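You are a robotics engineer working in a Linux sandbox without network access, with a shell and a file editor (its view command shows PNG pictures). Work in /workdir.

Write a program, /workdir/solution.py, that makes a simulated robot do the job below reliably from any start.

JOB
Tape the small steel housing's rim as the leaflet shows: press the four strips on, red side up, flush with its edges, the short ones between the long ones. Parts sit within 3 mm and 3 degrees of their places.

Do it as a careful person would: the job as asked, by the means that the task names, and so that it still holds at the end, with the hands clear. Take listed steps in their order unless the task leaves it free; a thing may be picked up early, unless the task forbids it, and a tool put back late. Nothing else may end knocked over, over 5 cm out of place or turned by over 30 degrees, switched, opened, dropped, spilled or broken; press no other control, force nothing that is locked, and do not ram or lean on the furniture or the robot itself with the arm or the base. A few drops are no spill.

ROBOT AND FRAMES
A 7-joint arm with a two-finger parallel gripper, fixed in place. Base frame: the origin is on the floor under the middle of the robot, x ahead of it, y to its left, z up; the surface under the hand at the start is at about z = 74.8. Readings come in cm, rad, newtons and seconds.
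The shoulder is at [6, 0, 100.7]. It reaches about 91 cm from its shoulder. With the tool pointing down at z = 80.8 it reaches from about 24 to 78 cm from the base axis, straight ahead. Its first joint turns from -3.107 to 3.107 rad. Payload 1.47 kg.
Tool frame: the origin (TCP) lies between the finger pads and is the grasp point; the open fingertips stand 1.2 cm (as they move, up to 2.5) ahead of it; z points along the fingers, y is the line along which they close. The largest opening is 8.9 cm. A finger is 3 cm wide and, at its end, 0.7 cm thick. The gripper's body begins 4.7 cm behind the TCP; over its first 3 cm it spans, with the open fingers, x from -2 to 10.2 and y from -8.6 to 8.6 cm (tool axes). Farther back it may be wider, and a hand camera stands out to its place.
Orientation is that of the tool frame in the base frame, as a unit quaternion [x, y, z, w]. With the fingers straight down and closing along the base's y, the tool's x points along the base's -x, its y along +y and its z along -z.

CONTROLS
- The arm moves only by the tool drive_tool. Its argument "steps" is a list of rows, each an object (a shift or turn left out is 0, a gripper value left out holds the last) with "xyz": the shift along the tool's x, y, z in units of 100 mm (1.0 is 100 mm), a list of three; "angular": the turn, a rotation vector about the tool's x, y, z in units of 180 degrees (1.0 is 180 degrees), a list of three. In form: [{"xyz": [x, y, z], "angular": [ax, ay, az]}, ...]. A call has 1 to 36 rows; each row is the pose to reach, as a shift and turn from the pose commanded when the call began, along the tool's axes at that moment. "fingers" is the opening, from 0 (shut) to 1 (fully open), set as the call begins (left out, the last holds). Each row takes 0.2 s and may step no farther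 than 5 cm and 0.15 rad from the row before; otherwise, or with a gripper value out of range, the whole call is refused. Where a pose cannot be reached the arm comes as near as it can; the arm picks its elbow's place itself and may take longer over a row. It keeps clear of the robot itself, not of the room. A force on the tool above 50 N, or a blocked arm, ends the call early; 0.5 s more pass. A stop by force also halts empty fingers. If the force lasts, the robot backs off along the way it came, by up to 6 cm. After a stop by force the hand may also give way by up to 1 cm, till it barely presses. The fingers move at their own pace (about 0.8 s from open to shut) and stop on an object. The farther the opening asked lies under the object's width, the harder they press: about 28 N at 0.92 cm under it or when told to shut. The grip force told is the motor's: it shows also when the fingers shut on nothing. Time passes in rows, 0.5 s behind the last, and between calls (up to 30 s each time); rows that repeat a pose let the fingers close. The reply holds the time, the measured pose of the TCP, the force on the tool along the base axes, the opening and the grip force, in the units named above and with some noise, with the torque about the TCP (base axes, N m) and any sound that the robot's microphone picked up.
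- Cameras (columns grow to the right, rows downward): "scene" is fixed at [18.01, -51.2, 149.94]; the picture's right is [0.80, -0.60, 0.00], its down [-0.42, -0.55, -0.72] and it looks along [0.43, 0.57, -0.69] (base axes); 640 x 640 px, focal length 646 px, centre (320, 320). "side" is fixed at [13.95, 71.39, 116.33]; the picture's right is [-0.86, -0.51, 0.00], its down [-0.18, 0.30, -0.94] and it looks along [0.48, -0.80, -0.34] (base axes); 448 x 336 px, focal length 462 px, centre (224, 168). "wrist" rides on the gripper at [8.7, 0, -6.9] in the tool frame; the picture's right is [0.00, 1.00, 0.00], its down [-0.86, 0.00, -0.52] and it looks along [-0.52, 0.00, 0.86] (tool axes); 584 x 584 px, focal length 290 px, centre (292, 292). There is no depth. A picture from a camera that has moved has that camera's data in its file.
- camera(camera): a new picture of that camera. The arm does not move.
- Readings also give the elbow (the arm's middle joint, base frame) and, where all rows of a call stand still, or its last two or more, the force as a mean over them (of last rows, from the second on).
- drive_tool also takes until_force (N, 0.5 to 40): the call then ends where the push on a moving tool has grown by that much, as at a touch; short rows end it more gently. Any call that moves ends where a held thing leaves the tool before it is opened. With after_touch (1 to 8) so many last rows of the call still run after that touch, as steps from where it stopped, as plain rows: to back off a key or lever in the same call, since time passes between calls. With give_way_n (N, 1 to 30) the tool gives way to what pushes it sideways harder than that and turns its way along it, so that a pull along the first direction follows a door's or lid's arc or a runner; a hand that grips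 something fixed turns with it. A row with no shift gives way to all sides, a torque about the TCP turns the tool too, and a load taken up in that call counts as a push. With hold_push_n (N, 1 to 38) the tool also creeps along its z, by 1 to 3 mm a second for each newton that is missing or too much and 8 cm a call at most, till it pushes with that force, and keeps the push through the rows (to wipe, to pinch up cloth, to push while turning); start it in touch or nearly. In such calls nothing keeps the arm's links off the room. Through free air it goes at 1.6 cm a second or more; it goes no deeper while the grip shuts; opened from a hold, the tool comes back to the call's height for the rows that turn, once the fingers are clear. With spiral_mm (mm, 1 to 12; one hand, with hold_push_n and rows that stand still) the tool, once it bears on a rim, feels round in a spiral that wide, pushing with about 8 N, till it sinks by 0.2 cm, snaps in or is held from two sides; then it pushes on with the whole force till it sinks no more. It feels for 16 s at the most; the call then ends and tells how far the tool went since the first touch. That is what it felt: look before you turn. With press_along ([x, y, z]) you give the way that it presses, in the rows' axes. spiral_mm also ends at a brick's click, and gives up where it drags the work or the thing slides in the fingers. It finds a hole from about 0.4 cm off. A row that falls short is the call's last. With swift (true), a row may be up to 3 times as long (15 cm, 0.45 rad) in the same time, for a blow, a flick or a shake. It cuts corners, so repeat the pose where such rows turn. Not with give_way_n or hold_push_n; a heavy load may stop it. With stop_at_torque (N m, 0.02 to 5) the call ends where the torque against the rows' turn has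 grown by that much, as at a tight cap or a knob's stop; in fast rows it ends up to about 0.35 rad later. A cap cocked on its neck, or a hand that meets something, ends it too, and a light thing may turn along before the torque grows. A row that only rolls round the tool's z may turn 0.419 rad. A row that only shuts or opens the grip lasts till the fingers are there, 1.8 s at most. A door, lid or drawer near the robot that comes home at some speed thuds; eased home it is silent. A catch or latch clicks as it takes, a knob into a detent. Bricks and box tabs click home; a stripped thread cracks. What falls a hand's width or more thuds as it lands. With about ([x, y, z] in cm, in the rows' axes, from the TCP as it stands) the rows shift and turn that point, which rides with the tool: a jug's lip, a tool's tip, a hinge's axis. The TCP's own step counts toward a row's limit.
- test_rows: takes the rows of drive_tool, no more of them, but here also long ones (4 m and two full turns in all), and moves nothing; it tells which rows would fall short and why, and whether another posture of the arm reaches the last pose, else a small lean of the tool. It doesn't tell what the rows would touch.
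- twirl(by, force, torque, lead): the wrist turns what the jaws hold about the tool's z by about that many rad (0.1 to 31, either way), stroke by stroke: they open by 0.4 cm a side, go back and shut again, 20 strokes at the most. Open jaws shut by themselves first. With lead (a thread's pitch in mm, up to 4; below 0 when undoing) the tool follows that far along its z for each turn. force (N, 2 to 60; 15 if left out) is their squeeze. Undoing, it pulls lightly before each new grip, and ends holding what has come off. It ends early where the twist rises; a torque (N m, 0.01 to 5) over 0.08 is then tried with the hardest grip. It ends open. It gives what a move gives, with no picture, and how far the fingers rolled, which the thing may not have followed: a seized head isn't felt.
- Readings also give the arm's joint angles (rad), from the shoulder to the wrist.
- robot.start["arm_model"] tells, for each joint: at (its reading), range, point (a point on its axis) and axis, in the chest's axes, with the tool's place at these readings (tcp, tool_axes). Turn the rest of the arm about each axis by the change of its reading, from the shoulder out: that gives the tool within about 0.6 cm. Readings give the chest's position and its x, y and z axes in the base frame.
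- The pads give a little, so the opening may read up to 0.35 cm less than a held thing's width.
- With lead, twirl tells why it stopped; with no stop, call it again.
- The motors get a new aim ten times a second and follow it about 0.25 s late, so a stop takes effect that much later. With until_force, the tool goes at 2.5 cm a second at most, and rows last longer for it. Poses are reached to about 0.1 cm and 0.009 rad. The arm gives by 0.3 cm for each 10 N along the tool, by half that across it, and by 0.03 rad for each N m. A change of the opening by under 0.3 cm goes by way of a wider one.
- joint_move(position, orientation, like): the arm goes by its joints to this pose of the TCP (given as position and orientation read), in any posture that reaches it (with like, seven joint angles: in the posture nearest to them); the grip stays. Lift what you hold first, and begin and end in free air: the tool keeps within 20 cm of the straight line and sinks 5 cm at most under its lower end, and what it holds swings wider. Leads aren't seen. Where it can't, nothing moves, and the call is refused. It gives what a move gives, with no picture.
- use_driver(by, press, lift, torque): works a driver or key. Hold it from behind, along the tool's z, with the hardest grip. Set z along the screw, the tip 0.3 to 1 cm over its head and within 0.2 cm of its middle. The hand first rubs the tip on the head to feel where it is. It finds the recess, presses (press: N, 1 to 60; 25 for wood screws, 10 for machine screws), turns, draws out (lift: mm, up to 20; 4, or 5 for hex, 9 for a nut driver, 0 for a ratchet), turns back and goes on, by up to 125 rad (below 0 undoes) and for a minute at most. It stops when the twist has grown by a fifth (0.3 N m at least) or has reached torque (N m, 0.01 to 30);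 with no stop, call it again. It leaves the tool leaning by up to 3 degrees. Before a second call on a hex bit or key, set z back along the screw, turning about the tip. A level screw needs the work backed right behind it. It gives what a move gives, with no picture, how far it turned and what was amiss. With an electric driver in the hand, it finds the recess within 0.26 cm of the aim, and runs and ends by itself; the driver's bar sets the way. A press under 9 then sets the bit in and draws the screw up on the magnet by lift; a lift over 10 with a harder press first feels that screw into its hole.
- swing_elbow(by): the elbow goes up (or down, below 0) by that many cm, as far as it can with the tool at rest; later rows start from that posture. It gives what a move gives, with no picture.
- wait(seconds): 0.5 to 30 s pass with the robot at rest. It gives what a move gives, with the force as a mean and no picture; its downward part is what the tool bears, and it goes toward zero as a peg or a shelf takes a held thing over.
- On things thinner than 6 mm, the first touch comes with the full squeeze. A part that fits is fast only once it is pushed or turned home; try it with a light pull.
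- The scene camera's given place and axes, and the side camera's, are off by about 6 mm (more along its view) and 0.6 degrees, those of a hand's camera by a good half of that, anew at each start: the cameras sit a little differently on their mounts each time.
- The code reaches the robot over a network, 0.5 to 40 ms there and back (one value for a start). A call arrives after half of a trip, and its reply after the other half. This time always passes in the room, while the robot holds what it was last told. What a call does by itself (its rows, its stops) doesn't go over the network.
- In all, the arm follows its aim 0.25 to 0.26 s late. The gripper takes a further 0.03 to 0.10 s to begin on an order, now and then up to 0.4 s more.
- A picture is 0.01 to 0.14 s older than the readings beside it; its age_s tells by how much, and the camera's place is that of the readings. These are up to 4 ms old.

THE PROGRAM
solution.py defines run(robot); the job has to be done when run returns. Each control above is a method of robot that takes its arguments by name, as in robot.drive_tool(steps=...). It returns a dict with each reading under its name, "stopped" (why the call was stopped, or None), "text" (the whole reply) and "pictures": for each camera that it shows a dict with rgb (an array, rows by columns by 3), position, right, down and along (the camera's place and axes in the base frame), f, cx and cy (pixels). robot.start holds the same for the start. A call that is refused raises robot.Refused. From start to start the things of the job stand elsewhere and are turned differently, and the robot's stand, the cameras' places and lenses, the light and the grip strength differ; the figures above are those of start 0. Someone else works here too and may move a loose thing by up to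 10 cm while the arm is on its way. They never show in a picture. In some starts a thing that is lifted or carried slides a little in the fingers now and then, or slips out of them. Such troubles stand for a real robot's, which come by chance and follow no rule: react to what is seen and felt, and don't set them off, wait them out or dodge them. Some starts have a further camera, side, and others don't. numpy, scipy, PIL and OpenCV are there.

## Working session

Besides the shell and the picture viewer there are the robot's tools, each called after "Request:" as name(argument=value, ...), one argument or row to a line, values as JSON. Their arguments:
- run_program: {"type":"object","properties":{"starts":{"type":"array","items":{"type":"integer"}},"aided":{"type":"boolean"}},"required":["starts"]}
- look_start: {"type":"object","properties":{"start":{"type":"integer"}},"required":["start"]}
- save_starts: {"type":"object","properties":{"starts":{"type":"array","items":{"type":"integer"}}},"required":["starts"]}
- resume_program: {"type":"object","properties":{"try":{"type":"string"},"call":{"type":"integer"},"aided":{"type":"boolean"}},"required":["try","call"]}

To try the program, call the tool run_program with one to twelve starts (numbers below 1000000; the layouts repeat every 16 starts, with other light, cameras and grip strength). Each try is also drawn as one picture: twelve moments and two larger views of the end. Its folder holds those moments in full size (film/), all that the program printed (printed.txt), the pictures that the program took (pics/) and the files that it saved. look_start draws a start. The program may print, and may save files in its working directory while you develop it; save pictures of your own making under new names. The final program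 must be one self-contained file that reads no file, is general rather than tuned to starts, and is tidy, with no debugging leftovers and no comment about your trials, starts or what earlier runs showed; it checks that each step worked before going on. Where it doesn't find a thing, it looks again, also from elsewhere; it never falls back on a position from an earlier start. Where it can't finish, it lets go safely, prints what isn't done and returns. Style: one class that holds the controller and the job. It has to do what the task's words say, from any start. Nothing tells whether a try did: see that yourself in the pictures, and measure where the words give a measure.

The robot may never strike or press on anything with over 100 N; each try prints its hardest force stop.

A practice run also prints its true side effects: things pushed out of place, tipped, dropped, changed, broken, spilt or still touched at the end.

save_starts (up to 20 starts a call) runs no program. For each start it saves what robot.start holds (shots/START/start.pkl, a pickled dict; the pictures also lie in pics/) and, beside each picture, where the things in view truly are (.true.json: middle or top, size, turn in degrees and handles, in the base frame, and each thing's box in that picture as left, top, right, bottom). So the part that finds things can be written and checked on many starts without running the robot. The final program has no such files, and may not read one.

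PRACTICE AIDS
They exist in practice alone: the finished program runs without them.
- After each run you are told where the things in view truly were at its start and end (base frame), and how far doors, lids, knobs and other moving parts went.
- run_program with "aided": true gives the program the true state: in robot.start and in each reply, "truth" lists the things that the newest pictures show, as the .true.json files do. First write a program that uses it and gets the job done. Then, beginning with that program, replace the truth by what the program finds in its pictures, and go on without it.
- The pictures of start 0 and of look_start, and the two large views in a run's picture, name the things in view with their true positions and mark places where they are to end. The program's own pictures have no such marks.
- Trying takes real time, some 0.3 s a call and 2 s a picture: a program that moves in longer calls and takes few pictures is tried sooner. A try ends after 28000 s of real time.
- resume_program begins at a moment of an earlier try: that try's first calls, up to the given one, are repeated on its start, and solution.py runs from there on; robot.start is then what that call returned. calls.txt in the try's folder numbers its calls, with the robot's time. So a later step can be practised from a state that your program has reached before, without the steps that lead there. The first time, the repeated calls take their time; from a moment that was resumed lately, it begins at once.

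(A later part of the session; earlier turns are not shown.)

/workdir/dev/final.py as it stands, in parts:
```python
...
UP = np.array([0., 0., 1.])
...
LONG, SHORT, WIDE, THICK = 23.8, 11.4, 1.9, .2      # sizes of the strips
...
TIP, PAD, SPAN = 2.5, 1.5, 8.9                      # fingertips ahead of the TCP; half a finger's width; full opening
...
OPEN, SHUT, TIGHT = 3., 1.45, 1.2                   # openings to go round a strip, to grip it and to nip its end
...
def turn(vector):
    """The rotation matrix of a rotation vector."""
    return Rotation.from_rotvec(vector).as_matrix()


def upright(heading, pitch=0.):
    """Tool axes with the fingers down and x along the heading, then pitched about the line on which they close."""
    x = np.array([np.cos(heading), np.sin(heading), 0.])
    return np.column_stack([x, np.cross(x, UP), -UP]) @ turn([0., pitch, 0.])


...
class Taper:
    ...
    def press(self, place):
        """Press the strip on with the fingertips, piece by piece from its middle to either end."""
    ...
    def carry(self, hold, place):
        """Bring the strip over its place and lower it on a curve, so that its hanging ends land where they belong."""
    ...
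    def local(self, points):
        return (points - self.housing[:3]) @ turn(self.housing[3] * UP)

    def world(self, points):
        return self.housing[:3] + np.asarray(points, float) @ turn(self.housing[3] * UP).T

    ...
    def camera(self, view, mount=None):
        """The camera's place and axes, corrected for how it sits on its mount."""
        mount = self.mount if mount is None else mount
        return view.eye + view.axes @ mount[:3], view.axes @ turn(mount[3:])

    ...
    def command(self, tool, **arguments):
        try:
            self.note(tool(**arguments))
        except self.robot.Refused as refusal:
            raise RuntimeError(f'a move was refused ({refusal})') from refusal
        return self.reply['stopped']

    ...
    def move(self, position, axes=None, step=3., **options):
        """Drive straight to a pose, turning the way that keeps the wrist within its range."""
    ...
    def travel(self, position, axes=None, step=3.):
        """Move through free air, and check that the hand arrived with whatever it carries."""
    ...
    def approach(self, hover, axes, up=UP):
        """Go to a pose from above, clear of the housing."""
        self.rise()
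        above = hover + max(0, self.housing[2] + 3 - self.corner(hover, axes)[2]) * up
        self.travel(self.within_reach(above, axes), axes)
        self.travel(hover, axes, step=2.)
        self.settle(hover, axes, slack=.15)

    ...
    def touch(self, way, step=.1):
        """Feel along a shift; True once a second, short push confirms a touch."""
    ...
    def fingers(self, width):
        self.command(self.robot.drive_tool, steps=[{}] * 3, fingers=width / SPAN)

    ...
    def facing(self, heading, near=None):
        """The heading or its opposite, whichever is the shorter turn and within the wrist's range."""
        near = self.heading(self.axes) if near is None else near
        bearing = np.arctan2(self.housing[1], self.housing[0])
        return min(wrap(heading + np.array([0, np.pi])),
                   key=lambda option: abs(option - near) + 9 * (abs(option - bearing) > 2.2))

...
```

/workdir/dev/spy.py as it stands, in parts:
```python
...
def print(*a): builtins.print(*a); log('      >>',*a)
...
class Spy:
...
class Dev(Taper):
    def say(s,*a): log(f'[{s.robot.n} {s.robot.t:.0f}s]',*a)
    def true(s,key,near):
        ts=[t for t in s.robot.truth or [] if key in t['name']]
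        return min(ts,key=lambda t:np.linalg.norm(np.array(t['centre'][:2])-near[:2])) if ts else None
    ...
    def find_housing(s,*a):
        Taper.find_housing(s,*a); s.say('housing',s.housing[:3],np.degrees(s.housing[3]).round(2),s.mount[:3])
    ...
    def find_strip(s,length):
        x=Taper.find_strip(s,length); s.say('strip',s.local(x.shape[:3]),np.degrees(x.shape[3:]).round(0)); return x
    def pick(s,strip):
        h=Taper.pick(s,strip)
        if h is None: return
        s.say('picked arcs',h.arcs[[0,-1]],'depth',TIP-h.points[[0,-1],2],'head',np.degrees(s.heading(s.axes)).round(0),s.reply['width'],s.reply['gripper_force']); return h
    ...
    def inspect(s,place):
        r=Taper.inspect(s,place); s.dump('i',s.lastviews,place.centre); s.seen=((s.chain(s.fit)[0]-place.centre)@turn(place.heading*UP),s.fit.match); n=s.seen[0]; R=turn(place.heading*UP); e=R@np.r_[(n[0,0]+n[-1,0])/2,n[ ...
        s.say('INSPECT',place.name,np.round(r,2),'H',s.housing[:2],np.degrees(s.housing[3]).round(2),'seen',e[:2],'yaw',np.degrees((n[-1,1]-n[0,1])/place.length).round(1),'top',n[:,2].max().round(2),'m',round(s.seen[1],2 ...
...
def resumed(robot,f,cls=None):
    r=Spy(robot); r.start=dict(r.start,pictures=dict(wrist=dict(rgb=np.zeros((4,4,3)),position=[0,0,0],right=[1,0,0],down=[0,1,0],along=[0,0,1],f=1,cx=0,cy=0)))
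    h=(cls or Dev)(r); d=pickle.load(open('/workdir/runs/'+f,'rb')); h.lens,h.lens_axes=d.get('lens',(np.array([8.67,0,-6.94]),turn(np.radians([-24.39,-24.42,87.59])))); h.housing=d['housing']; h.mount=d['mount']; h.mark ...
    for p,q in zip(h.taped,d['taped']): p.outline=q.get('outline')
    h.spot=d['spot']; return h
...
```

```bash
cd /workdir; for r in runs/07[6-9]_* runs/080_*; do echo == $r; grep -h "RESULT" $r/log.txt | cut -d' ' -f4- | cut -c1-100 | head -24; done
```

```text
== runs/076_start102
flat 5 -0.4 2.0 0
flat 4 0.1 3.0 4.0
== runs/076_start106
flat 5 -0.4 2.0 0
ERR slipped
== runs/076_start107
flat 5 -0.4 2.0 0
ok 4 0.1 3.0 4.0
ERR slipped
flat 4 0.1 3.0 4.0
flat 5 -0.4 2.0 0
ok 4 0.1 3.0 4.0
== runs/077_start102
ERR slipped
ERR slipped
ERR lost in arch
ERR lost in arch
OK   0 0 0 full -8.08 1.85 0.5 76.2 76.2
OK   0.08 10.0 0 part -8.12 1.87 -0.6 76.3 76.3
flat 0.03 3.0 15.0 part -8.17 1.87 15.8 76.3 74.4
noarch 0.2 2.0 0 full -7.94 1.18 0.6 74.2 74.2
flat 0.08 10.0 0 full -8.12 1.87 -0.3 76.3 74.2
flat 0 0 0 full -8.09 1.85 0.8 76.4 74.4
noarch 0.2 2.0 0 full -7.98 1.17 0.8 75.1 75.1
flat 0.03 3.0 15.0 full -8.17 1.86 13.7 76.0 74.5
== runs/077_start106
flat 0 0 0 full -8.05 1.7 0.2 75.9 74.3
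flat 0.03 3.0 15.0 full -8.13 1.87 15.1 75.5 74.4
noarch 0.2 2.0 0 full -7.96 1.14 2.7 74.2 74.2
OK   0.08 10.0 0 full -8.08 1.84 0.0 76.3 76.3
flat 0 0 0 part -8.16 1.88 0.3 76.3 74.4
ERR slipped
ERR lost in arch
ERR slipped
ERR slipped
flat 0.03 3.0 15.0 full -8.15 1.87 14.9 76.2 74.2
ERR slipped
OK   0 0 0 full -8.06 1.81 1.4 76.2 76.2
== runs/077_start107
flat 0.03 3.0 15.0 full -8.17 1.89 13.7 76.2 74.4
noarch 0 0 0 full -8.13 1.84 -0.3 74.2 74.2
flat 0.08 10.0 0 full -8.12 1.87 0.1 76.2 74.4
noarch 0.2 2.0 0 full -7.98 1.2 1.7 75.1 74.4
noarch 0.2 2.0 0 full -7.9 1.89 0.3 74.5 74.2
noarch 0.08 10.0 0 full -8.11 1.83 0.3 74.2 74.2
flat 0.03 3.0 15.0 full -8.2 1.9 14.2 76.0 74.4
OK   0 0 0 full -8.13 1.87 0.2 76.3 75.9
OK   0 0 0 part -8.2 1.88 -0.1 75.9 75.9
OK   0.03 3.0 15.0 part -8.19 1.89 14.6 75.9 75.9
OK   0.08 10.0 0 part -8.1 1.91 -0.6 76.0 76.0
flat 0.2 2.0 0 part -7.87 1.87 -0.3 76.3 74.2
== runs/077_start109
noarch 0.03 3.0 15.0 full -8.15 1.87 13.1 74.2 74.2
flat 0.08 10.0 0 full -8.03 1.83 -0.5 76.2 74.4
flat 0.2 2.0 0 full -7.83 1.86 -0.5 76.3 74.2
noarch 0 0 0 full -8.1 1.84 -0.2 74.4 74.4
noarch 0.03 3.0 15.0 full -8.13 1.86 14.3 74.7 74.3
noarch 0.2 2.0 0 full -7.85 1.87 -0.6 75.0 74.3
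OK   0.08 10.0 0 full -7.94 1.86 -0.9 75.4 75.3
noarch 0 0 0 part -8.14 1.88 0.5 74.8 74.8
OK   0.08 10.0 0 full -8.03 1.89 0.4 76.4 76.4
noarch 0.03 3.0 15.0 part -8.17 1.92 13.4 74.4 74.2
flat 0.2 2.0 0 full -7.74 1.88 0.2 76.5 75.2
noarch 0 0 0 part -8.15 1.91 -0.3 75.1 75.1
== runs/078_start102
flat 0 0.6 6.0 full -7.53 1.86 0.3 75.9 74.4 shift 0.7 0.5
flat -0.2 0.3 6.0 full -7.63 1.8 0.4 76.1 74.4 shift 0.9 0.5
flat 0 0.12 6.0 full -7.99 1.83 0.0 76.4 74.2 shift 0.6 0.0
flat 0 0.3 6.0 full -7.84 1.83 0.4 76.4 75.1 shift 0.6 0.1
flat 0 0.12 6.0 full -8.01 1.77 1.4 75.4 74.3 shift 1.1 0.9
noarch -0.2 0.3 6.0 full -7.71 1.82 0.6 75.2 74.5 shift 1.2 1.1
flat 0 0.3 6.0 full -7.87 1.84 0.2 76.3 74.4 shift 0.6 0.1
flat 0 0.6 6.0 full -7.58 1.84 0.4 76.4 74.4 shift 0.6 0.1
flat -0.2 0.3 6.0 full -7.65 1.81 0.2 76.4 74.4 shift 0.8 0.2
noarch 0 0.12 6.0 full -7.99 1.82 -0.3 74.5 74.2 shift 1.1 1.1
ERR slipped
flat 0 0.6 6.0 full -7.55 1.76 -0.4 76.5 74.4 shift 0.6 0.0
== runs/078_start106
flat -0.2 0.3 6.0 full -7.61 1.86 -0.5 75.3 74.3 shift 1.2 1.2
flat 0 0.3 6.0 full -7.84 1.84 0.5 76.3 74.5 shift 0.5 0.0
flat 0 0.6 6.0 full -7.6 1.86 0.5 76.3 74.6 shift 0.8 0.4
OK   0 0.12 6.0 full -8.04 1.83 0.1 76.1 76.1 shift 0.8 0.7
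OK   0 0.3 6.0 part -7.95 1.89 0.1 76.1 75.7 shift 0.0 -0.1
flat -0.2 0.3 6.0 part -7.66 1.86 0.2 75.9 74.6 shift 0.0 -0.3
noarch 0 0.6 6.0 full -7.57 1.81 0.0 74.8 74.2 shift 1.1 1.1
noarch 0 0.12 6.0 full -8.02 1.82 -0.1 74.9 75.0 shift 1.0 1.0
noarch -0.2 0.3 6.0 full -7.73 1.71 0.2 75.2 74.2 shift 1.0 1.0
ERR slipped
flat 0 0.12 6.0 full -8.09 1.84 1.4 76.3 74.2 shift 0.6 0.0
flat 0 0.3 6.0 full -7.87 1.83 -0.6 76.3 74.4 shift 0.5 0.0
== runs/078_start107
OK   0 0.3 6.0 full -7.96 1.85 0.2 76.1 75.3 shift 0.5 0.1
flat -0.2 0.3 6.0 part -7.71 1.88 -0.2 75.6 74.9 shift 0.0 -0.1
flat 0 0.12 6.0 full -8.06 1.88 -0.4 75.3 75.2 shift 1.1 1.1
noarch 0 0.6 6.0 part -7.59 1.87 0.6 75.2 74.6 shift 0.0 -0.1
flat 0 0.6 6.0 full -7.61 1.86 0.1 76.4 74.6 shift 0.6 0.0
ERR slipped
flat 0 0.3 6.0 full -7.83 1.83 -0.2 76.3 74.4 shift 0.6 0.0
flat -0.2 0.3 6.0 full -7.62 1.82 0.3 76.4 74.2 shift 0.7 0.1
noarch -0.2 0.3 6.0 full -7.69 1.83 0.5 75.2 74.2 shift 1.2 1.2
flat 0 0.3 6.0 full -7.85 1.9 -0.4 76.3 74.4 shift 0.6 0.1
flat 0 0.6 6.0 full -7.6 1.81 0.1 76.4 74.4 shift 0.5 0.0
noarch 0 0.12 6.0 full -7.93 1.89 -0.5 75.0 74.2 shift 1.2 1.1
== runs/078_start109
ERR slipped
ERR slipped
noarch 0 0.12 6.0 full -8.02 1.86 0.6 75.2 75.0 shift 1.0 1.0
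flat 0 0.6 6.0 full -7.48 1.84 1.1 76.6 74.2 shift 0.6 0.1
noarch 0 0.12 6.0 full -8.04 1.83 0.2 74.5 74.4 shift 1.1 1.1
ERR slipped
noarch -0.2 0.3 6.0 full -7.74 1.84 0.3 75.1 74.2 shift 1.2 1.2
flat 0 0.6 6.0 full -7.66 1.85 -0.2 76.5 74.3 shift 0.5 -0.2
noarch 0 0.12 6.0 full -8.07 1.82 0.3 74.7 74.7 shift 1.3 1.3
noarch -0.2 0.3 6.0 full -7.74 1.86 0.4 75.1 74.2 shift 1.4 1.4
flat 0 0.3 6.0 full -7.93 1.86 0.2 76.3 74.4 shift 0.5 -0.1
noarch 0 0.6 6.0 full -7.49 1.87 -0.1 74.9 74.2 shift 1.1 1.1
== runs/079_start102
== runs/080_start102
old,4,p5,g0,dz0.06 noarch False 74.8 74.8 shift 1.1 1.1 [[3.2, 0.5, 0.2, -0.1, -0.0], [3.4, 0.4, 0.2
old,6,p5,g0,dz0.06 ERR slipped at 10.1
new,4,p5,g0,dz0.06 OK   False 75.4 75.4 shift 0.7 0.7 [[3.3, 0.5, 0.4, -0.1, -0.0], [2.9, 0.7, 0.2, 
new,4,p5,g1.0,dz0.06 noarch True 74.3 74.3 shift 1.1 1.1 [[9.6, 0.6, -0.2, 0.2, -0.1], [7.4, 7.5, 0.
old,6,p5,g0,dz0.06 flat False 78.1 74.2 shift -0.3 -1.5 [[4.5, 0.9, 1.0, 0.2, -0.4, 0.1], [4.6, 0.6,
new,4,p5,g1.0,dz0.06 OK   False 75.5 75.4 shift 0.9 0.9 [[3.3, 0.4, 0.0, 0.4], [3.6, 0.3, -0.1, 0.0]
new,4,p5,g0,dz0.06 OK   False 76.1 76.1 shift 0.5 0.5 [[3.3, 0.3, 0.1, -0.1], [3.0, 0.3, -0.2, -0.0]
old,4,p5,g0,dz0.06 ERR lost in arch
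old,4,p5,g0,dz0.06 ERR lost in arch
new,4,p5,g1.0,dz0.06 OK   False 76.1 76.1 shift 0.4 0.4 [[2.8, 0.8, 0.1, 0.1, -0.1], [3.6, 0.3, -0.0
new,4,p5,g0,dz0.06 OK   False 76.0 76.0 shift 0.5 0.5 [[2.9, 0.1, -0.0, 0.1], [3.1, 0.1, 0.2, 0.1], 
old,6,p5,g0,dz0.06 flat False 78.2 74.2 shift -0.2 -1.5 [[3.2, 0.3, 0.0, 0.2], [2.9, 2.7, 0.3, 0.0, 
== runs/080_start106
new,4,p5,g0,dz0.06 flat False 76.0 74.3 shift 0.5 0.1 [[2.9, 2.5, 0.2, 0.1, 0.1], [2.5, -0.2, 0.2, -
old,6,p5,g0,dz0.06 flat False 77.8 74.2 shift 0.0 -1.0 [[3.2, 0.7, 0.0, -0.1, 0.2], [2.9, 0.9, 0.1, 
old,4,p5,g0,dz0.06 ERR slipped at 1.5
new,4,p5,g1.0,dz0.06 OK   False 76.1 76.1 shift 0.6 0.6 [[2.2, 0.5, 0.1, 0.2, -0.2], [2.8, 2.7, -0.1
old,6,p5,g0,dz0.06 flat False 78.1 74.4 shift -0.2 -1.5 [[2.3, 0.5, -0.1, -0.3, 0.3], [4.4, 2.4, 0.7
old,4,p5,g0,dz0.06 noarch False 74.8 74.8 shift 0.9 0.9 [[2.8, 0.7, 0.2, 0.1, -0.1], [3.5, 0.3, -0.0
new,4,p5,g1.0,dz0.06 OK   False 75.5 75.5 shift 0.6 0.6 [[3.7, 4.0, 2.3, 0.3, -0.2, 0.2], [4.3, 2.4,
 notflat [74.0, 75.3] 15
old,4,p5,g0,dz0.06 OK   False 76.2 76.2 shift 0.5 0.5 [[5.3, 2.8, 0.7, 0.2, 0.1, 0.1], [3.3, 0.2, 0.
old,6,p5,g0,dz0.06 ERR slipped at 4.4
new,4,p5,g0,dz0.06 flat False 76.0 74.2 shift 0.5 0.0 [[2.9, 0.6, -0.1, -0.0, 0.0], [2.8, 0.3, 0.2, 
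new,4,p5,g1.0,dz0.06 ERR lost in arch
== runs/080_start107
new,4,p5,g1.0,dz0.06 noarch False 74.3 74.2 shift 1.0 1.0 [[3.2, 0.6, 0.0, -0.1, -0.1], [3.0, 0.4, 0
new,4,p5,g0,dz0.06 noarch True 74.3 74.3 shift 1.2 1.2 [[3.2, 0.2, -1.2]]
old,4,p5,g0,dz0.06 flat False 75.9 74.3 shift 0.5 0.0 [[0.8, 0.4, -0.1, 0.2], [2.9, 0.4, 0.1, -0.0],
old,6,p5,g0,dz0.06 noarch False 74.9 74.9 shift 0.9 0.9 [[3.6, 0.6, 0.1, 0.2, 0.1], [3.7, 0.4, -0.1,
old,4,p5,g0,dz0.06 noarch False 74.6 74.2 shift 1.0 1.0 [[3.0, 0.4, 0.1, 0.1], [3.0, 0.3, -0.3, 0.4]
old,6,p5,g0,dz0.06 ERR slipped at 8.7
new,4,p5,g0,dz0.06 noarch True 74.5 74.5 shift 1.3 1.3 [[4.5, 2.4, 0.1, -1.1]]
new,4,p5,g1.0,dz0.06 noarch False 74.5 74.3 shift 0.9 0.9 [[3.8, 0.5, 0.2, -0.1, 0.1], [5.6, 3.1, 0.
old,6,p5,g0,dz0.06 ERR slipped at 7.3
new,4,p5,g1.0,dz0.06 noarch False 74.7 74.7 shift 1.0 1.0 [[3.4, 0.9, 0.0, -0.2, -0.0], [2.9, 3.2, 0
old,4,p5,g0,dz0.06 ERR slipped at 2.2
new,4,p5,g0,dz0.06 flat False 76.1 74.2 shift 0.6 0.1 [[2.6, 2.8, 0.9, -0.0, 0.1, -0.3], [3.3, 0.3, 
== runs/080_start109
new,4,p5,g1.0,dz0.06 noarch True 74.3 74.3 shift 1.2 1.2 [[3.6, 1.0, -0.7]]
old,4,p5,g0,dz0.06 OK   False 76.1 76.1 shift 0.5 0.5 [[3.1, 0.5, -0.2, -0.1, -0.1], [7.0, 6.3, 3.5,
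old,6,p5,g0,dz0.06 noarch True 74.3 74.3 shift 1.3 1.3 [[2.2, 3.4, -0.5, -1.2]]
new,4,p5,g0,dz0.06 noarch False 74.9 74.9 shift 0.9 0.9 [[3.2, 0.1, 0.0, 0.1], [1.1, -0.1, -0.1, -0.
new,4,p5,g0,dz0.06 flat False 75.6 74.2 shift 0.7 0.4 [[6.1, 3.6, -0.1, -0.1, 0.1], [3.3, 3.8, 0.6, 
new,4,p5,g1.0,dz0.06 OK   False 75.7 75.7 shift 0.4 0.4 [[2.4, -0.1, 0.3, -0.1], [2.7, 0.2, 0.2, 0.1
old,6,p5,g0,dz0.06 flat False 76.0 74.4 shift 0.4 -0.1 [[0.1, -0.0, -0.3], [2.6, -0.2, -0.1, 0.2], [
old,4,p5,g0,dz0.06 OK   False 75.9 75.9 shift 0.4 0.4 [[2.7, 0.5, 0.1, -0.1], [3.1, 2.5, 0.1, -0.2, 
old,4,p5,g0,dz0.06 flat False 76.1 74.3 shift 0.5 0.0 [[0.6, -0.4, -0.2, 0.1], [7.4, 0.7, 0.1, 0.1, 
new,4,p5,g1.0,dz0.06 noarch False 74.9 74.9 shift 1.0 1.0 [[3.0, 0.4, 0.1, -0.0], [0.7, 0.0, -0.3, 0
old,6,p5,g0,dz0.06 ERR lost in arch
new,4,p5,g0,dz0.06 OK   False 75.7 75.7 shift 0.7 0.7 [[4.0, 3.9, 0.8, -0.2, 0.2, 0.1], [4.2, 0.7, -
```

```bash
cd /workdir; cat > dev/t_p.py <<'EOF'
import sys,re,numpy as np
for r in sys.argv[1:]:
    t=open(r+'/replies.txt').read().split('--- ')[1:]
    zs=[];last=-9;out=[]
    for b in t:
        if 'hold_push_n' in b.split('\n')[0]:
            n=int(b.split()[0]); z=float(re.search(r'^position: \[(.*)\]',b,re.M)[1].split(',')[2]); f=float(re.search(r'^force: \[(.*)\]',b,re.M)[1].split(',')[2])
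            if f<16: continue
            if n-last>14 and zs: out.append(zs); zs=[]
            zs.append(z); last=n
    out.append(zs)
    print(r[5:],*[f"{np.median(z):.2f}"+str(np.round(100*(np.array(z)-np.median(z))).astype(int).tolist()).replace(' ','') for z in out if z])
EOF
python dev/t_p.py runs/085_* runs/081_*
cat > dev/x16.py <<'EOF'

LIMIT=900
class W(Dev):
    def state(s,place,tag):
        s.robot.camera(camera='scene'); t=s.true('long',place.centre); h=s.true('housing',place.centre)
        d=(np.array(t['centre'])-h['centre']-(place.centre-s.housing[:3]))@turn(place.heading*UP)
        s.say('RESULT',tag,d[:2],t['yaw'],t['foot_top_z'],'H',h['centre'][:2],h['yaw'],'z',s.position[2],'F',s.reply['force'])
    def settle(s,p,R,slack=.06):
        if slack<.1 and s.extra:
            return
        Dev.settle(s,p,R,slack)
    def plan_lay(s,hold,place):
        p,R,t=Dev.plan_lay(s,hold,place); return p+s.extra*UP,R,t
    def spot(s,place,run,force):
        axes=upright(s.facing(place.heading)); spot=place.centre+run*upright(place.heading)[:,0]+(TIP+THICK)*UP
        s.fingers(.5); s.approach(spot+1.5*UP,axes); s.move(spot+.3*UP,axes,step=.4)
        Z=[]
        for k in range(3):
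            s.command(s.robot.drive_tool,steps=[{}]*4,hold_push_n=force,give_way_n=2.); Z.append((round(s.position[2]-spot[2],2),s.reply['force'][2]))
        s.travel(s.position+1.6*UP); s.state(place,f'spot {run:.1f} {force} {Z}')
def run(robot):
    h=W(Spy(robot)); h.extra=0; h.fingers(OPEN); h.find_housing()
    for place,extra in zip(h.places[:2],(.7,1.2)):
        hold=h.pick(h.find_strip(LONG)); h.hints[LONG].pop(); h.extra=extra
        h.carry(hold,place); h.extra=0; h.state(place,'laid'); h.inspect(place); h.say('RESULT',h.seen[0][:,2])
        h.press(place); h.inspect(place); h.say('RESULT',h.seen[0][:,2]); h.state(place,'pressed')
        n=h.seen[0]; k=1+n[1:-1,2].argmax()
        if n[k,2]-np.median(n[1:-1,2])>.08:
            for f in (20,36): h.spot(place,n[k,0],f)
            h.inspect(place); h.say('RESULT',h.seen[0][:,2])
        h.taped.append(place)
EOF
cat dev/final.py dev/spy.py dev/x16.py > solution.py
```

```text
085_start116 84.85[-3,1,0,-3,1,0,-4] 84.84[1,0,0,-2,2,-1,-2] 84.85[-2,-1,0,2,1] 84.84[-1,1,1,0,-1]
085_start117 84.85[-4,-5,0,1,1,1,-1] 84.84[-2,-1,-2,0,2,2,1] 84.86[1,0,-2,-1,1] 84.86[-1,1,0,0,0]
085_start118 84.83[-2,3,3,-1,1,0,0] 84.84[-2,0,-2,-1,1,1,1] 84.84[0,2,1,0,0] 84.85[2,0,1,-1,-2]
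085_start119 84.86[-3,2,0,-2,0,1,-2] 84.86[-4,-2,0,0,-2,2,0] 84.84[0,-3,0,3,1] 84.86[-1,-5,0,1,1]
085_start120 84.83[-2,3,2,-2,0,1,0] 84.85[-3,1,1,-2,0,0,-3] 84.86[1,0,1,0,0] 84.85[-4,-1,2,0,0]
085_start121 84.84[-1,2,2,-2,0,0,1] 84.87[-1,-1,0,0,-4,-2,0,0] 84.85[-3,0,1,-1,0] 84.84[-2,-1,3,0,0]
085_start122 84.85[-5,0,1,-1,1,0,-2] 84.84[-2,3,3,-1,-1,1,0] 84.85[0,-1,1,0,0] 84.85[-2,-1,0,1,0]
085_start123 84.89[18,23,1,0,-1,-2,-3] 84.87[0,-1,0,-2,1,0,0] 84.85[-3,-2,0,2,1] 84.85[-2,-2,2,3,0]
085_start124 84.85[-3,0,-1,0,0,-1,1] 84.84[-2,-2,1,-2,2,2,0] 84.85[-1,1,0,-1,0] 84.86[-2,0,0,0,-2]
085_start125 84.84[0,1,0,0,1,1,-1] 84.83[-1,5,3,1,-1,0,0] 84.86[2,1,-1,-1,0] 84.85[2,0,0,0,0]
085_start126 84.85[-1,1,0,0,0,3,1] 84.85[-3,-3,0,2,2,1,0] 84.85[0,-3,3,2,0] 84.85[-2,-3,1,2,0]
085_start127 84.85[0,1,0,-3,2] 84.86[-2,-3,0,1,1]
081_start100 84.84[2,0,1,0,2,0,0] 84.85[1,0,0,2,0,2,-1] 84.85[0,0,-2,1,-1] 84.85[0,0,1,0,-1]
081_start101 84.85[-2,-1,1,0,0,1,-2]
081_start104 84.86[1,3,0,-2,0,1,-1] 84.84[3,0,1,-1,-2,0,-2] 84.85[-2,0,0,1,-1] 84.85[-1,0,-1,0,0]
081_start105 84.85[-4,-3,1,-2,4,0,1] 84.85[-1,-1,0,-1,1,2,1] 84.85[-3,-3,1,2,0] 84.86[-2,2,2,0,0]
081_start113 84.84[-2,0,0,-1,2,1,-2] 84.85[1,1,-1,-1,0,0,-2] 84.86[1,1,0,0,-2] 84.84[2,0,2,-1,-1]
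081_start115 84.83[3,1,3,0,0,-1,-1] 84.84[-1,0,1,2,0,-1,1] 84.84[0,0,1,0,0] 84.84[-1,3,0,1,0]
```

Request:
run_program(
  starts=[102,106,107,110],
  aided=true,
)

```text
start 102: the program crashed; ended at 194 s after 137 calls; force stops 0; side effects: rim long is still touched; picture: runs/087_start102/film.png
truly, at the start (base frame, cm): long foam tape strip middle [58.9, 20.1, 77.7], turned -90.0 degrees; long foam tape strip middle [64.9, 18.5, 77.7], turned -90.0 degrees; short foam tape strip middle [58.8, -32.5, 78.1], turned -91.0 degrees; short foam tape strip middle [64.8, -32.9, 78.1], turned -88.0 degrees; small steel housing middle [57.3, -9.7, 78.7], turned -90.0 degrees
truly, at the end (base frame, cm): long foam tape strip middle [50.4, -9.8, 82.3], turned -89.0 degrees; long foam tape strip middle [64.9, 20.3, 78.1], turned -90.0 degrees; short foam tape strip middle [58.8, -32.5, 78.1], turned -91.0 degrees; short foam tape strip middle [64.8, -32.9, 78.1], turned -88.0 degrees; taping leaflet middle [84.1, 0.9, 87.3], turned -84.0 degrees; small steel housing middle [57.3, -9.6, 78.7], turned -90.0 degrees
Traceback (most recent call last):
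  File "solution.py", line 1281, in run
    hold=h.pick(h.find_strip(LONG)); h.hints[LONG].pop(); h.extra=extra
  File "solution.py", line 1212, in pick
    h=Taper.pick(s,strip)
  File "solution.py", line 217, in pick
    raise RuntimeError('the fingers did not catch the strip')
RuntimeError: the fingers did not catch the strip

start 106: the program ran to its end; ended at 234 s after 167 calls; force stops 0; side effects: none; picture: runs/087_start106/film.png
truly, at the start (base frame, cm): long foam tape strip middle [63.9, 30.1, 77.7], turned -90.0 degrees; long foam tape strip middle [69.9, 28.5, 77.7], turned -90.0 degrees; short foam tape strip middle [63.8, -22.5, 78.1], turned -91.0 degrees; short foam tape strip middle [69.8, -22.9, 78.1], turned -88.0 degrees; small steel housing middle [62.3, 0.3, 78.7], turned -90.0 degrees
truly, at the end (base frame, cm): long foam tape strip middle [55.3, 0.4, 82.3], turned -90.0 degrees; long foam tape strip middle [69.4, 0.2, 82.3], turned -90.0 degrees; short foam tape strip middle [63.8, -22.5, 78.1], turned -91.0 degrees; short foam tape strip middle [69.8, -22.9, 78.1], turned -88.0 degrees; taping leaflet middle [89.2, 2.5, 87.3], turned -103.0 degrees; small steel housing middle [62.4, 0.3, 78.7], turned -90.0 degrees

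start 107: the program ran to its end; ended at 240 s after 167 calls; force stops 0; side effects: none; picture: runs/087_start107/film.png
truly, at the start (base frame, cm): long foam tape strip middle [58.9, 30.1, 77.7], turned -90.0 degrees; long foam tape strip middle [64.9, 28.5, 77.7], turned -90.0 degrees; short foam tape strip middle [58.8, -22.5, 78.1], turned -91.0 degrees; short foam tape strip middle [64.8, -22.9, 78.1], turned -88.0 degrees; small steel housing middle [57.3, 0.3, 78.7], turned -90.0 degrees
truly, at the end (base frame, cm): long foam tape strip middle [50.4, 0.4, 82.3], turned -90.0 degrees; long foam tape strip middle [64.4, 0.2, 82.3], turned -90.0 degrees; short foam tape strip middle [58.8, -22.5, 78.1], turned -91.0 degrees; short foam tape strip middle [64.8, -22.9, 78.1], turned -88.0 degrees; taping leaflet middle [84.3, -0.8, 87.3], turned -97.0 degrees; small steel housing middle [57.4, 0.3, 78.7], turned -90.0 degrees

start 110: the program ran to its end; ended at 234 s after 167 calls; force stops 0; side effects: none; picture: runs/087_start110/film.png
truly, at the start (base frame, cm): long foam tape strip middle [63.9, 30.1, 77.7], turned -90.0 degrees; long foam tape strip middle [69.9, 28.5, 77.7], turned -90.0 degrees; short foam tape strip middle [63.8, -22.5, 78.1], turned -91.0 degrees; short foam tape strip middle [69.8, -22.9, 78.1], turned -88.0 degrees; small steel housing middle [62.3, 0.3, 78.7], turned -90.0 degrees
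truly, at the end (base frame, cm): long foam tape strip middle [55.3, 0.3, 82.3], turned -90.0 degrees; long foam tape strip middle [69.4, 0.1, 82.3], turned -91.0 degrees; short foam tape strip middle [63.8, -22.5, 78.1], turned -91.0 degrees; short foam tape strip middle [69.8, -22.9, 78.1], turned -88.0 degrees; taping leaflet middle [84.8, -6.9, 87.3], turned -89.0 degrees; small steel housing middle [62.4, 0.3, 78.7], turned -90.0 degrees
```

```bash
cd /workdir; python dev/t_p.py runs/087_*; for r in runs/087_*; do echo == $r; grep -h "RESULT\|DROP\|!!" $r/log.txt | cut -c1-220 ; done
```

```text
087_start102 84.85[-2,1,0,-3,1,2,-1,1,0,0,-1,-1,-1]
087_start106 84.83[-3,2,3,0,0,0,1] 84.85[-3,0,-2,0,0,-1,0]
087_start107 84.84[0,1,1,-1,0,1,0] 84.85[-2,0,1,-2,1,0,0]
087_start110 84.86[0,0,-1,1,0,1,0] 84.87[-4,1,1,-1,0,-2,0]
== runs/087_start102
[50 89s] RESULT laid [0.09 0.1 ] -90.0 [82.2, 82.6] H [57.3, -9.7] -90.0 z 88.73 F [-0.6, -0.4, -0.1]
[54 93s] RESULT [0.16 0.2  0.09 0.22 0.09 0.13 0.04 0.19]
[98 145s] RESULT [0.34 0.28 0.23 0.18 0.12 0.18 0.14 0.19]
[99 145s] RESULT pressed [0.09 0.1 ] -90.0 [82.2, 82.4] H [57.4, -9.7] -90.0 z 103.43 F [-0.4, 0.1, -0.1]
[109 158s] RESULT spot -8.4 20 [(np.float64(-0.02), 19.7), (np.float64(-0.03), 20.9), (np.float64(-0.03), 19.0)] [0.09 0.1 ] -90.0 [82.2, 82.4] H [57.4, -9.7] -90.0 z 86.48 F [0.2, 0.1, 0.0]
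[121 170s] RESULT spot -8.4 36 [(np.float64(-0.04), 32.2), (np.float64(-0.04), 35.1), (np.float64(-0.04), 36.6)] [0.19 0.1 ] -89.0 [82.2, 82.4] H [57.3, -9.6] -90.0 z 86.46 F [-0.6, -0.1, -0.3]
[126 175s] RESULT [0.31 0.28 0.24 0.21 0.17 0.21 0.23 0.17]
== runs/087_start106
[49 88s] RESULT laid [0. 0.] -90.0 [82.2, 82.6] H [62.3, 0.3] -90.0 z 88.59 F [-0.3, -0.6, -0.5]
[53 91s] RESULT [0.06 0.15 0.06 0.08 0.05 0.28 0.08 0.28]
[97 142s] RESULT [0.3  0.34 0.31 0.31 0.29 0.32 0.31 0.27]
[98 142s] RESULT pressed [-0.01  0.  ] -90.0 [82.2, 82.4] H [62.4, 0.3] -90.0 z 103.52 F [0.0, -1.2, 0.5]
[118 178s] RESULT laid [ 0.11 -0.  ] -90.0 [82.2, 82.4] H [62.4, 0.3] -90.0 z 89.25 F [-0.3, 0.5, -0.7]
[122 181s] RESULT [0.43 0.44 0.37 0.37 0.35 0.37 0.34 0.25]
[166 233s] RESULT [ 0.01 -0.04 -0.03 -0.03 -0.05  0.   -0.1   0.39]
[167 233s] RESULT pressed [0.09 0.  ] -90.0 [82.2, 82.4] H [62.4, 0.3] -90.0 z 103.59 F [0.1, -0.4, 0.6]
== runs/087_start107
[49 89s] RESULT laid [-0.09 -0.  ] -90.0 [82.2, 82.5] H [57.3, 0.3] -90.0 z 88.74 F [-0.1, -0.4, -0.3]
[53 92s] RESULT [0.17 0.24 0.12 0.12 0.12 0.21 0.22 0.24]
[97 146s] RESULT [0.1  0.07 0.05 0.05 0.04 0.11 0.12 0.22]
[98 146s] RESULT pressed [-0.09 -0.  ] -90.0 [82.2, 82.4] H [57.4, 0.3] -90.0 z 103.38 F [-0.7, -0.5, 0.7]
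[118 183s] RESULT laid [0.09 0.  ] -90.0 [82.2, 82.6] H [57.4, 0.3] -90.0 z 89.17 F [0.3, -0.3, 1.1]
[122 187s] RESULT [0.28 0.28 0.31 0.33 0.48 0.37 0.32 0.3 ]
[166 240s] RESULT [0.13 0.09 0.09 0.07 0.09 0.08 0.02 0.3 ]
[167 240s] RESULT pressed [0.09 0.  ] -90.0 [82.2, 82.4] H [57.4, 0.3] -90.0 z 103.3 F [0.1, -0.6, -0.1]
== runs/087_start110
[49 88s] RESULT laid [ 0.  -0.1] -90.0 [82.2, 82.5] H [62.3, 0.3] -90.0 z 88.77 F [0.2, 0.8, -0.1]
[53 91s] RESULT [0.1  0.05 0.05 0.09 0.06 0.12 0.03 0.24]
[96 141s] RESULT [0.22 0.21 0.2  0.2  0.2  0.17 0.16 0.24]
[97 141s] RESULT pressed [0.01 0.  ] -90.0 [82.2, 82.4] H [62.3, 0.3] -90.0 z 103.37 F [0.2, 0.1, -0.3]
[118 178s] RESULT laid [0.19 0.1 ] -91.0 [82.2, 82.6] H [62.3, 0.3] -90.0 z 89.18 F [-0.8, -0.3, -0.2]
[122 182s] RESULT [0.11 0.11 0.19 0.13 0.24 0.18 0.14 0.21]
[166 234s] RESULT [0.23 0.2  0.19 0.21 0.17 0.21 0.21 0.22]
[167 234s] RESULT pressed [0.19 0.  ] -91.0 [82.2, 82.4] H [62.4, 0.3] -90.0 z 103.78 F [0.5, -0.3, 0.5]
```

```bash
cd /workdir; python - <<'EOF'
s=open('dev/x16.py').read()
s=s[:s.index('def run(robot)')]+'''def run(robot):
    h=resumed(robot,'085_start123/i_098.pkl',W); h.extra=0; place=h.places[0]
    h.state(place,'start'); h.inspect(place); h.say('RESULT',h.seen[0][:,2])
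    n=h.seen[0]; k=1+n[1:-1,2].argmax()
    if n[k,2]-np.median(n[1:-1,2])>.1:
        for f in (20,30,38): h.spot(place,n[k,0],f)
        for d in (-1.7,1.7): h.spot(place,n[k,0]+d,38)
        h.inspect(place); h.say('RESULT',h.seen[0][:,2])
'''
open('dev/x17.py','w').write(s)
EOF
cat dev/final.py dev/spy.py dev/x17.py > solution.py; sed -n 95,100p runs/085_start123/calls.txt | cut -c1-100
```

```text
95 145.6 s drive_tool
96 145.7 s camera
97 147.2 s drive_tool
98 147.2 s camera
99 150.7 s drive_tool
100 150.7 s camera
```

Request:
resume_program(
  try="runs/085_start123",
  call=98,
  aided=true,
)

```text
start 123: the program crashed; ended at 150 s after 5 calls; force stops 0; side effects: none; picture: runs/088_start123/film.png
truly, at the start (base frame, cm): long foam tape strip middle [58.9, 30.1, 77.7], turned -90.0 degrees; long foam tape strip middle [64.9, 28.5, 77.7], turned -90.0 degrees; short foam tape strip middle [58.8, -22.5, 78.1], turned -91.0 degrees; short foam tape strip middle [64.8, -22.9, 78.1], turned -88.0 degrees; small steel housing middle [57.3, 0.3, 78.7], turned -90.0 degrees
truly, at the end (base frame, cm): long foam tape strip middle [50.4, 0.4, 82.3], turned -90.0 degrees; long foam tape strip middle [64.9, 28.5, 77.7], turned -90.0 degrees; short foam tape strip middle [58.8, -22.5, 78.1], turned -91.0 degrees; short foam tape strip middle [64.8, -22.9, 78.1], turned -88.0 degrees; small steel housing middle [57.4, 0.2, 78.7], turned -90.0 degrees; taping leaflet middle [84.3, -0.8, 87.3], turned -97.0 degrees
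Traceback (most recent call last):
  File "solution.py", line 1283, in run
    for f in (20,30,38): h.spot(place,n[k,0],f)
                         ~~~~~~^^^^^^^^^^^^^^^^
TypeError: 'numpy.ndarray' object is not callable
```

```bash
cd /workdir; for r in runs/088_*; do echo == $r; grep -h "RESULT\|DROP\|!!" $r/log.txt | sed 's/np.float64//g' | cut -c1-220 ; done
```

```text
== runs/088_start123
[1 0s] RESULT start [-0.22  0.  ] -90.0 [82.2, 82.4] H [57.4, 0.2] -90.0 z 103.6 F [0.1, 0.4, 0.3]
[5 150s] RESULT [0.17 0.13 0.12 0.11 0.07 0.19 0.23 0.11]
```

```bash
cd /workdir; grep -h "RESULT" runs/084_*/log.txt | sed 's/np.float64//g' | cut -c1-150; grep -h "hand turned" runs/0[5-8]*/log.txt | cut -c1-120 | head -20; grep -n "" runs/085_start127/log.txt | sed -n 135,200p | cut -c1-170
```

```text
[37 67s] RESULT unroll (23.8, (19.849999999999923), 0.0, (1.0))
[46 94s] RESULT [  4.63 -19.82  -8.09] -91.0 0 [74.0, 74.2]
[266 608s] RESULT unroll (23.8, (16.850000000000016), 0.0, (-1.0))
[275 629s] RESULT [ -4.61 -19.97  -7.99] -90.0 2 [74.0, 74.4]
[135 301s] RESULT unroll (23.8, (17.049999999999933), 0.0, (1.0))
[144 325s] RESULT [  4.92 -19.91  -7.88] -90.0 6 [74.0, 74.6]
[240 528s] RESULT unroll (23.8, (19.300000000000004), 0.0, (-1.0))
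[249 552s] RESULT [ -5.3  -19.86  -7.98] -90.0 1 [74.0, 74.4]
[38 67s] RESULT unroll (23.8, (19.700000000000006), 0.0, (-1.0))
[47 91s] RESULT [ -4.39 -19.9   -7.98] -89.0 0 [74.0, 74.4]
[38 67s] RESULT unroll (23.8, (19.650000000000006), 0.0, (-1.0))
[47 91s] RESULT [ -4.32 -20.21  -7.98] -90.0 1 [74.0, 74.4]
[404 644s]   hand turned rel [ 0.16 -4.92 -7.94] -96.0 0 [-8.04 -7.84] 3.02 0.1
[219 388s]   hand turned rel [-2.05 -6.55 -7.58] -117.0 8 [-7.78 -7.28] 2.98 0.0
[178 339s]   hand turned rel [ 0.64 -6.57 -7.57] -109.0 5 [-7.77 -7.27] 2.96 0.0
[348 845s]   hand turned rel [ 0.    6.74 -7.73] -90.0 0 [-7.83 -7.63] 3.03 0.0
135:   !! 632 1496.8 stopped in row 9: the held thing left the tool; the commanded pose is  [49.44, 0.13, 94.93]
136:      >> near long strip: the strip slipped out of the fingers; trying again
137:[632 1497s] DROP at [ 0.29 -7.88 12.73] holding False
138:[633 1497s]      long  [ -4.15 -14.24  -8.  ] -90.0 1 [74.0, 74.3]
139:[642 1506s] find at [ -2.44 -13.22  -6.  ] [(23.8, 1.0, 1.0)]
140:[642 1506s] strip [ -4.17 -14.29  -7.93] [90.  1.  1.  1.  1. -1. -1.  1. -1.]
141:[642 1506s]   peel
142:      >> near long strip: it lies where the fingers cannot get at it
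143:[666 1540s] housing [57.26  0.24 82.2 ] -89.91 [ 0.39 -0.15  0.07]
144:[672 1546s] find at [ -4.4  -14.19  -7.98] [(23.8, 1.0, 1.0)]
145:[672 1546s] strip [ -4.42 -14.2   -7.91] [90.  1.  1.  1.  1. -1. -1. -0.  0.]
146:[672 1546s]   peel
147:      >> far long strip: it lies where the fingers cannot get at it
148:[696 1582s] housing [57.24  0.25 82.2 ] -89.77 [ 0.4  -0.17  0.07]
149:[702 1588s] find at [27.  2. -4.] [(11.4, 1.0, 1.0), (11.4, 1.0, 1.0)]
150:[702 1588s] strip [22.73  1.47 -4.01] [89.  0. -0. -1.  0.  0. -2.]
151:[706 1599s] picked arcs [-1.7  1.2] depth [1.38 1.37] head 88.0 1.89 12.9
152:   !! 710 1606.8 stopped in row 10: the held thing left the tool; the commanded pose is [41.24, -6.46, 87.26]
153:      >> left short strip: the strip slipped out of the fingers; trying again
154:[710 1607s] DROP at [  6.64 -16.02   5.06] holding False
155:[711 1607s]      long  [ -4.41 -14.12  -8.  ] -90.0 1 [74.0, 74.3]
156:[711 1607s]      short [ 13.18 -15.59  -8.1 ] -114.0 0 [74.0, 74.2]
157:[720 1617s] find at [ 12.64 -15.97  -6.  ] [(11.4, 0.93, 0.67), (11.4, 0.98, 1.0)]
158:[720 1617s] strip [ 13.22 -15.58  -7.99] [66. -1.  2. -0. -1. -0.  1.]
159:[720 1617s]   peel
160:[727 1632s]   nip True 1.91 [ 17.11 -17.33  -8.17] [0.0, -0.4, 0.1]
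161:[730 1647s]   peeled [74.0, 78.5]
162:[730 1647s] picked arcs [-4.56 -3.96] depth [0.12 0.27] head 67.0 1.91 17.1
163:[737 1661s]   settled 0 [-0.02 -0.06 -0.  ] [-0.08  0.06  0.01]
164:[738 1661s]   hand low rel [ 5.09 -0.07 -0.25] 180.0 0 [-0.55 -0.05] 1.91 17.1
165:[746 1669s] INSPECT left short strip [0.2  0.02] H [57.33  0.28] -90.06 seen [-0.09 -0.15] yaw -0.3 top 0.22 m 1.0 true (array([-0.11, -0.2 ]), 180.0, [82.2, 82.4], [
166:[780 1706s] INSPECT left short strip [0.21 0.1 ] H [57.33  0.32] -90.22 seen [-0.09 -0.16] yaw -0.3 top 0.3 m 1.0 true (array([-0.04, -0.1 ]), 180.0, [82.2, 82.4], [5
167:[786 1713s] find at [22.79  1.56 -4.01] [(11.4, 1.0, 1.0)]
168:[786 1713s] strip [23.15  7.58 -4.03] [91. -2.  1.  0. -1.  1. -1.]
169:[790 1723s] picked arcs [-1.6  1.3] depth [1.41 1.38] head 91.0 1.85 12.5
170:[799 1737s]   settled 2 [ 0.03 -0.06 -0.01] [-0.34  0.   -0.12]
171:[800 1737s]   hand low rel [0.18 0.04 0.86] 180.0 1 [0.56 1.26] 1.85 12.4
172:[808 1745s] INSPECT right short strip [0.05 0.04] H [57.33  0.28] -90.16 seen [-0.01 -0.03] yaw -0.2 top 0.24 m 1.0 true (array([ 0.03, -0.  ]), 180.0, [82.2, 82.5], 
173:[843 1784s] INSPECT right short strip [ 0.06 -0.06] H [57.39  0.24] -89.95 seen [-0.01 -0.04] yaw -0.2 top 0.14 m 1.0 true (array([-0.01, -0.  ]), 180.0, [82.2, 82.4]
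174:      >> not done: near long strip, far long strip
175:[847 1789s] END left short strip (array([-0.09, -0.1 ]), 180.0, [82.2, 82.4], [57.4, 0.2])
176:[847 1789s] END right short strip (array([-0.01, -0.  ]), 180.0, [82.2, 82.4], [57.4, 0.2])
```

```bash
cd /workdir; cat > dev/x18.py <<'EOF'

LIMIT=900
def run(robot):
    h=Dev(Spy(robot)); h.fingers(OPEN); h.find_housing()
    axes=upright(h.facing(h.housing[3]))
    for w in (3.,2.5):
        h.fingers(w)
        for d in (7,6.5,6,5.5,5,4.5,4,3.5,3):
            h.travel(h.world([0,-8-d,TIP+1]),axes); h.settle(h.world([0,-8-d,TIP+1]),axes,.15)
            t=h.touch(-9.5*UP,step=.3)
            h.say('RESULT',w,d,t,h.local(h.position)-[0,0,TIP],h.reply['force'])
            h.travel(np.r_[h.position[:2],h.housing[2]+TIP+1])
EOF
cat dev/final.py dev/spy.py dev/x18.py > solution.py
```

```text
(no output)
```

Request:
run_program(
  starts=[102],
  aided=true,
)

```text
start 102: the program ran to its end; ended at 214 s after 101 calls; force stops 1, the hardest at 50 N; side effects: none; picture: runs/089_start102/film.png
truly, at the start (base frame, cm): long foam tape strip middle [58.9, 20.1, 77.7], turned -90.0 degrees; long foam tape strip middle [64.9, 18.5, 77.7], turned -90.0 degrees; short foam tape strip middle [58.8, -32.5, 78.1], turned -91.0 degrees; short foam tape strip middle [64.8, -32.9, 78.1], turned -88.0 degrees; small steel housing middle [57.3, -9.7, 78.7], turned -90.0 degrees
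truly, at the end (base frame, cm): long foam tape strip middle [58.9, 20.1, 77.7], turned -90.0 degrees; long foam tape strip middle [64.9, 18.5, 77.7], turned -90.0 degrees; short foam tape strip middle [58.8, -32.5, 78.1], turned -91.0 degrees; short foam tape strip middle [64.8, -32.9, 78.1], turned -88.0 degrees; small steel housing middle [57.4, -9.7, 78.7], turned -90.0 degrees; taping leaflet middle [84.1, 0.9, 87.3], turned -84.0 degrees
```

```bash
cd /workdir; for r in runs/089_*; do echo == $r; grep -h "RESULT\|DROP\|!!" $r/log.txt | sed 's/np.float64//g' | cut -c1-220 ; done
```

```text
== runs/089_start102
[31 60s] RESULT 3.0 7 True [  0.04 -14.95  -8.17] [-0.7, -0.6, 0.5]
[35 69s] RESULT 3.0 6.5 True [  0.02 -14.47  -6.75] [-1.1, 0.5, 0.9]
   !! 38 77.4 stopped in row 28: the force on the tool passed its limit at 50 N (the [43.23, -9.63, 78.15]
[39 78s] RESULT 3.0 6 True [ -0.04 -14.08  -6.54] [-0.6, 0.1, 0.3]
[43 88s] RESULT 3.0 5.5 True [ -0.05 -13.56  -6.26] [-1.5, 0.1, 0.2]
[47 96s] RESULT 3.0 5 True [  0.04 -12.96  -5.89] [-0.4, 0.3, 1.8]
[51 105s] RESULT 3.0 4.5 True [ -0.04 -12.4   -5.63] [0.0, 0.1, 1.5]
[55 114s] RESULT 3.0 4 True [  0.03 -11.96  -5.14] [-0.9, 1.3, 0.7]
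[59 122s] RESULT 3.0 3.5 True [ -0.06 -11.56  -4.73] [-0.6, 0.7, 0.6]
[63 130s] RESULT 3.0 3 True [ -0.07 -10.92  -4.07] [0.1, 0.9, 0.0]
[68 141s] RESULT 2.5 7 True [  0.03 -14.91  -8.18] [-0.3, 0.2, 0.4]
[72 152s] RESULT 2.5 6.5 True [ -0.03 -14.45  -8.19] [0.7, -0.1, 0.7]
[76 162s] RESULT 2.5 6 True [ -0.05 -14.    -6.52] [-0.3, 0.1, 0.3]
[80 171s] RESULT 2.5 5.5 True [ -0.   -13.47  -6.24] [-0.8, 1.0, 0.5]
[84 180s] RESULT 2.5 5 True [ -0.03 -12.98  -5.99] [0.1, -0.1, -0.9]
[88 189s] RESULT 2.5 4.5 True [  0.06 -12.5   -5.78] [-0.6, -0.2, 0.4]
[92 197s] RESULT 2.5 4 True [  0.02 -11.91  -5.32] [0.3, -0.5, 0.3]
[96 206s] RESULT 2.5 3.5 True [  0.04 -11.47  -4.87] [0.3, 0.3, 0.3]
[100 213s] RESULT 2.5 3 True [  0.11 -11.    -4.38] [-0.8, 0.3, 0.0]
```

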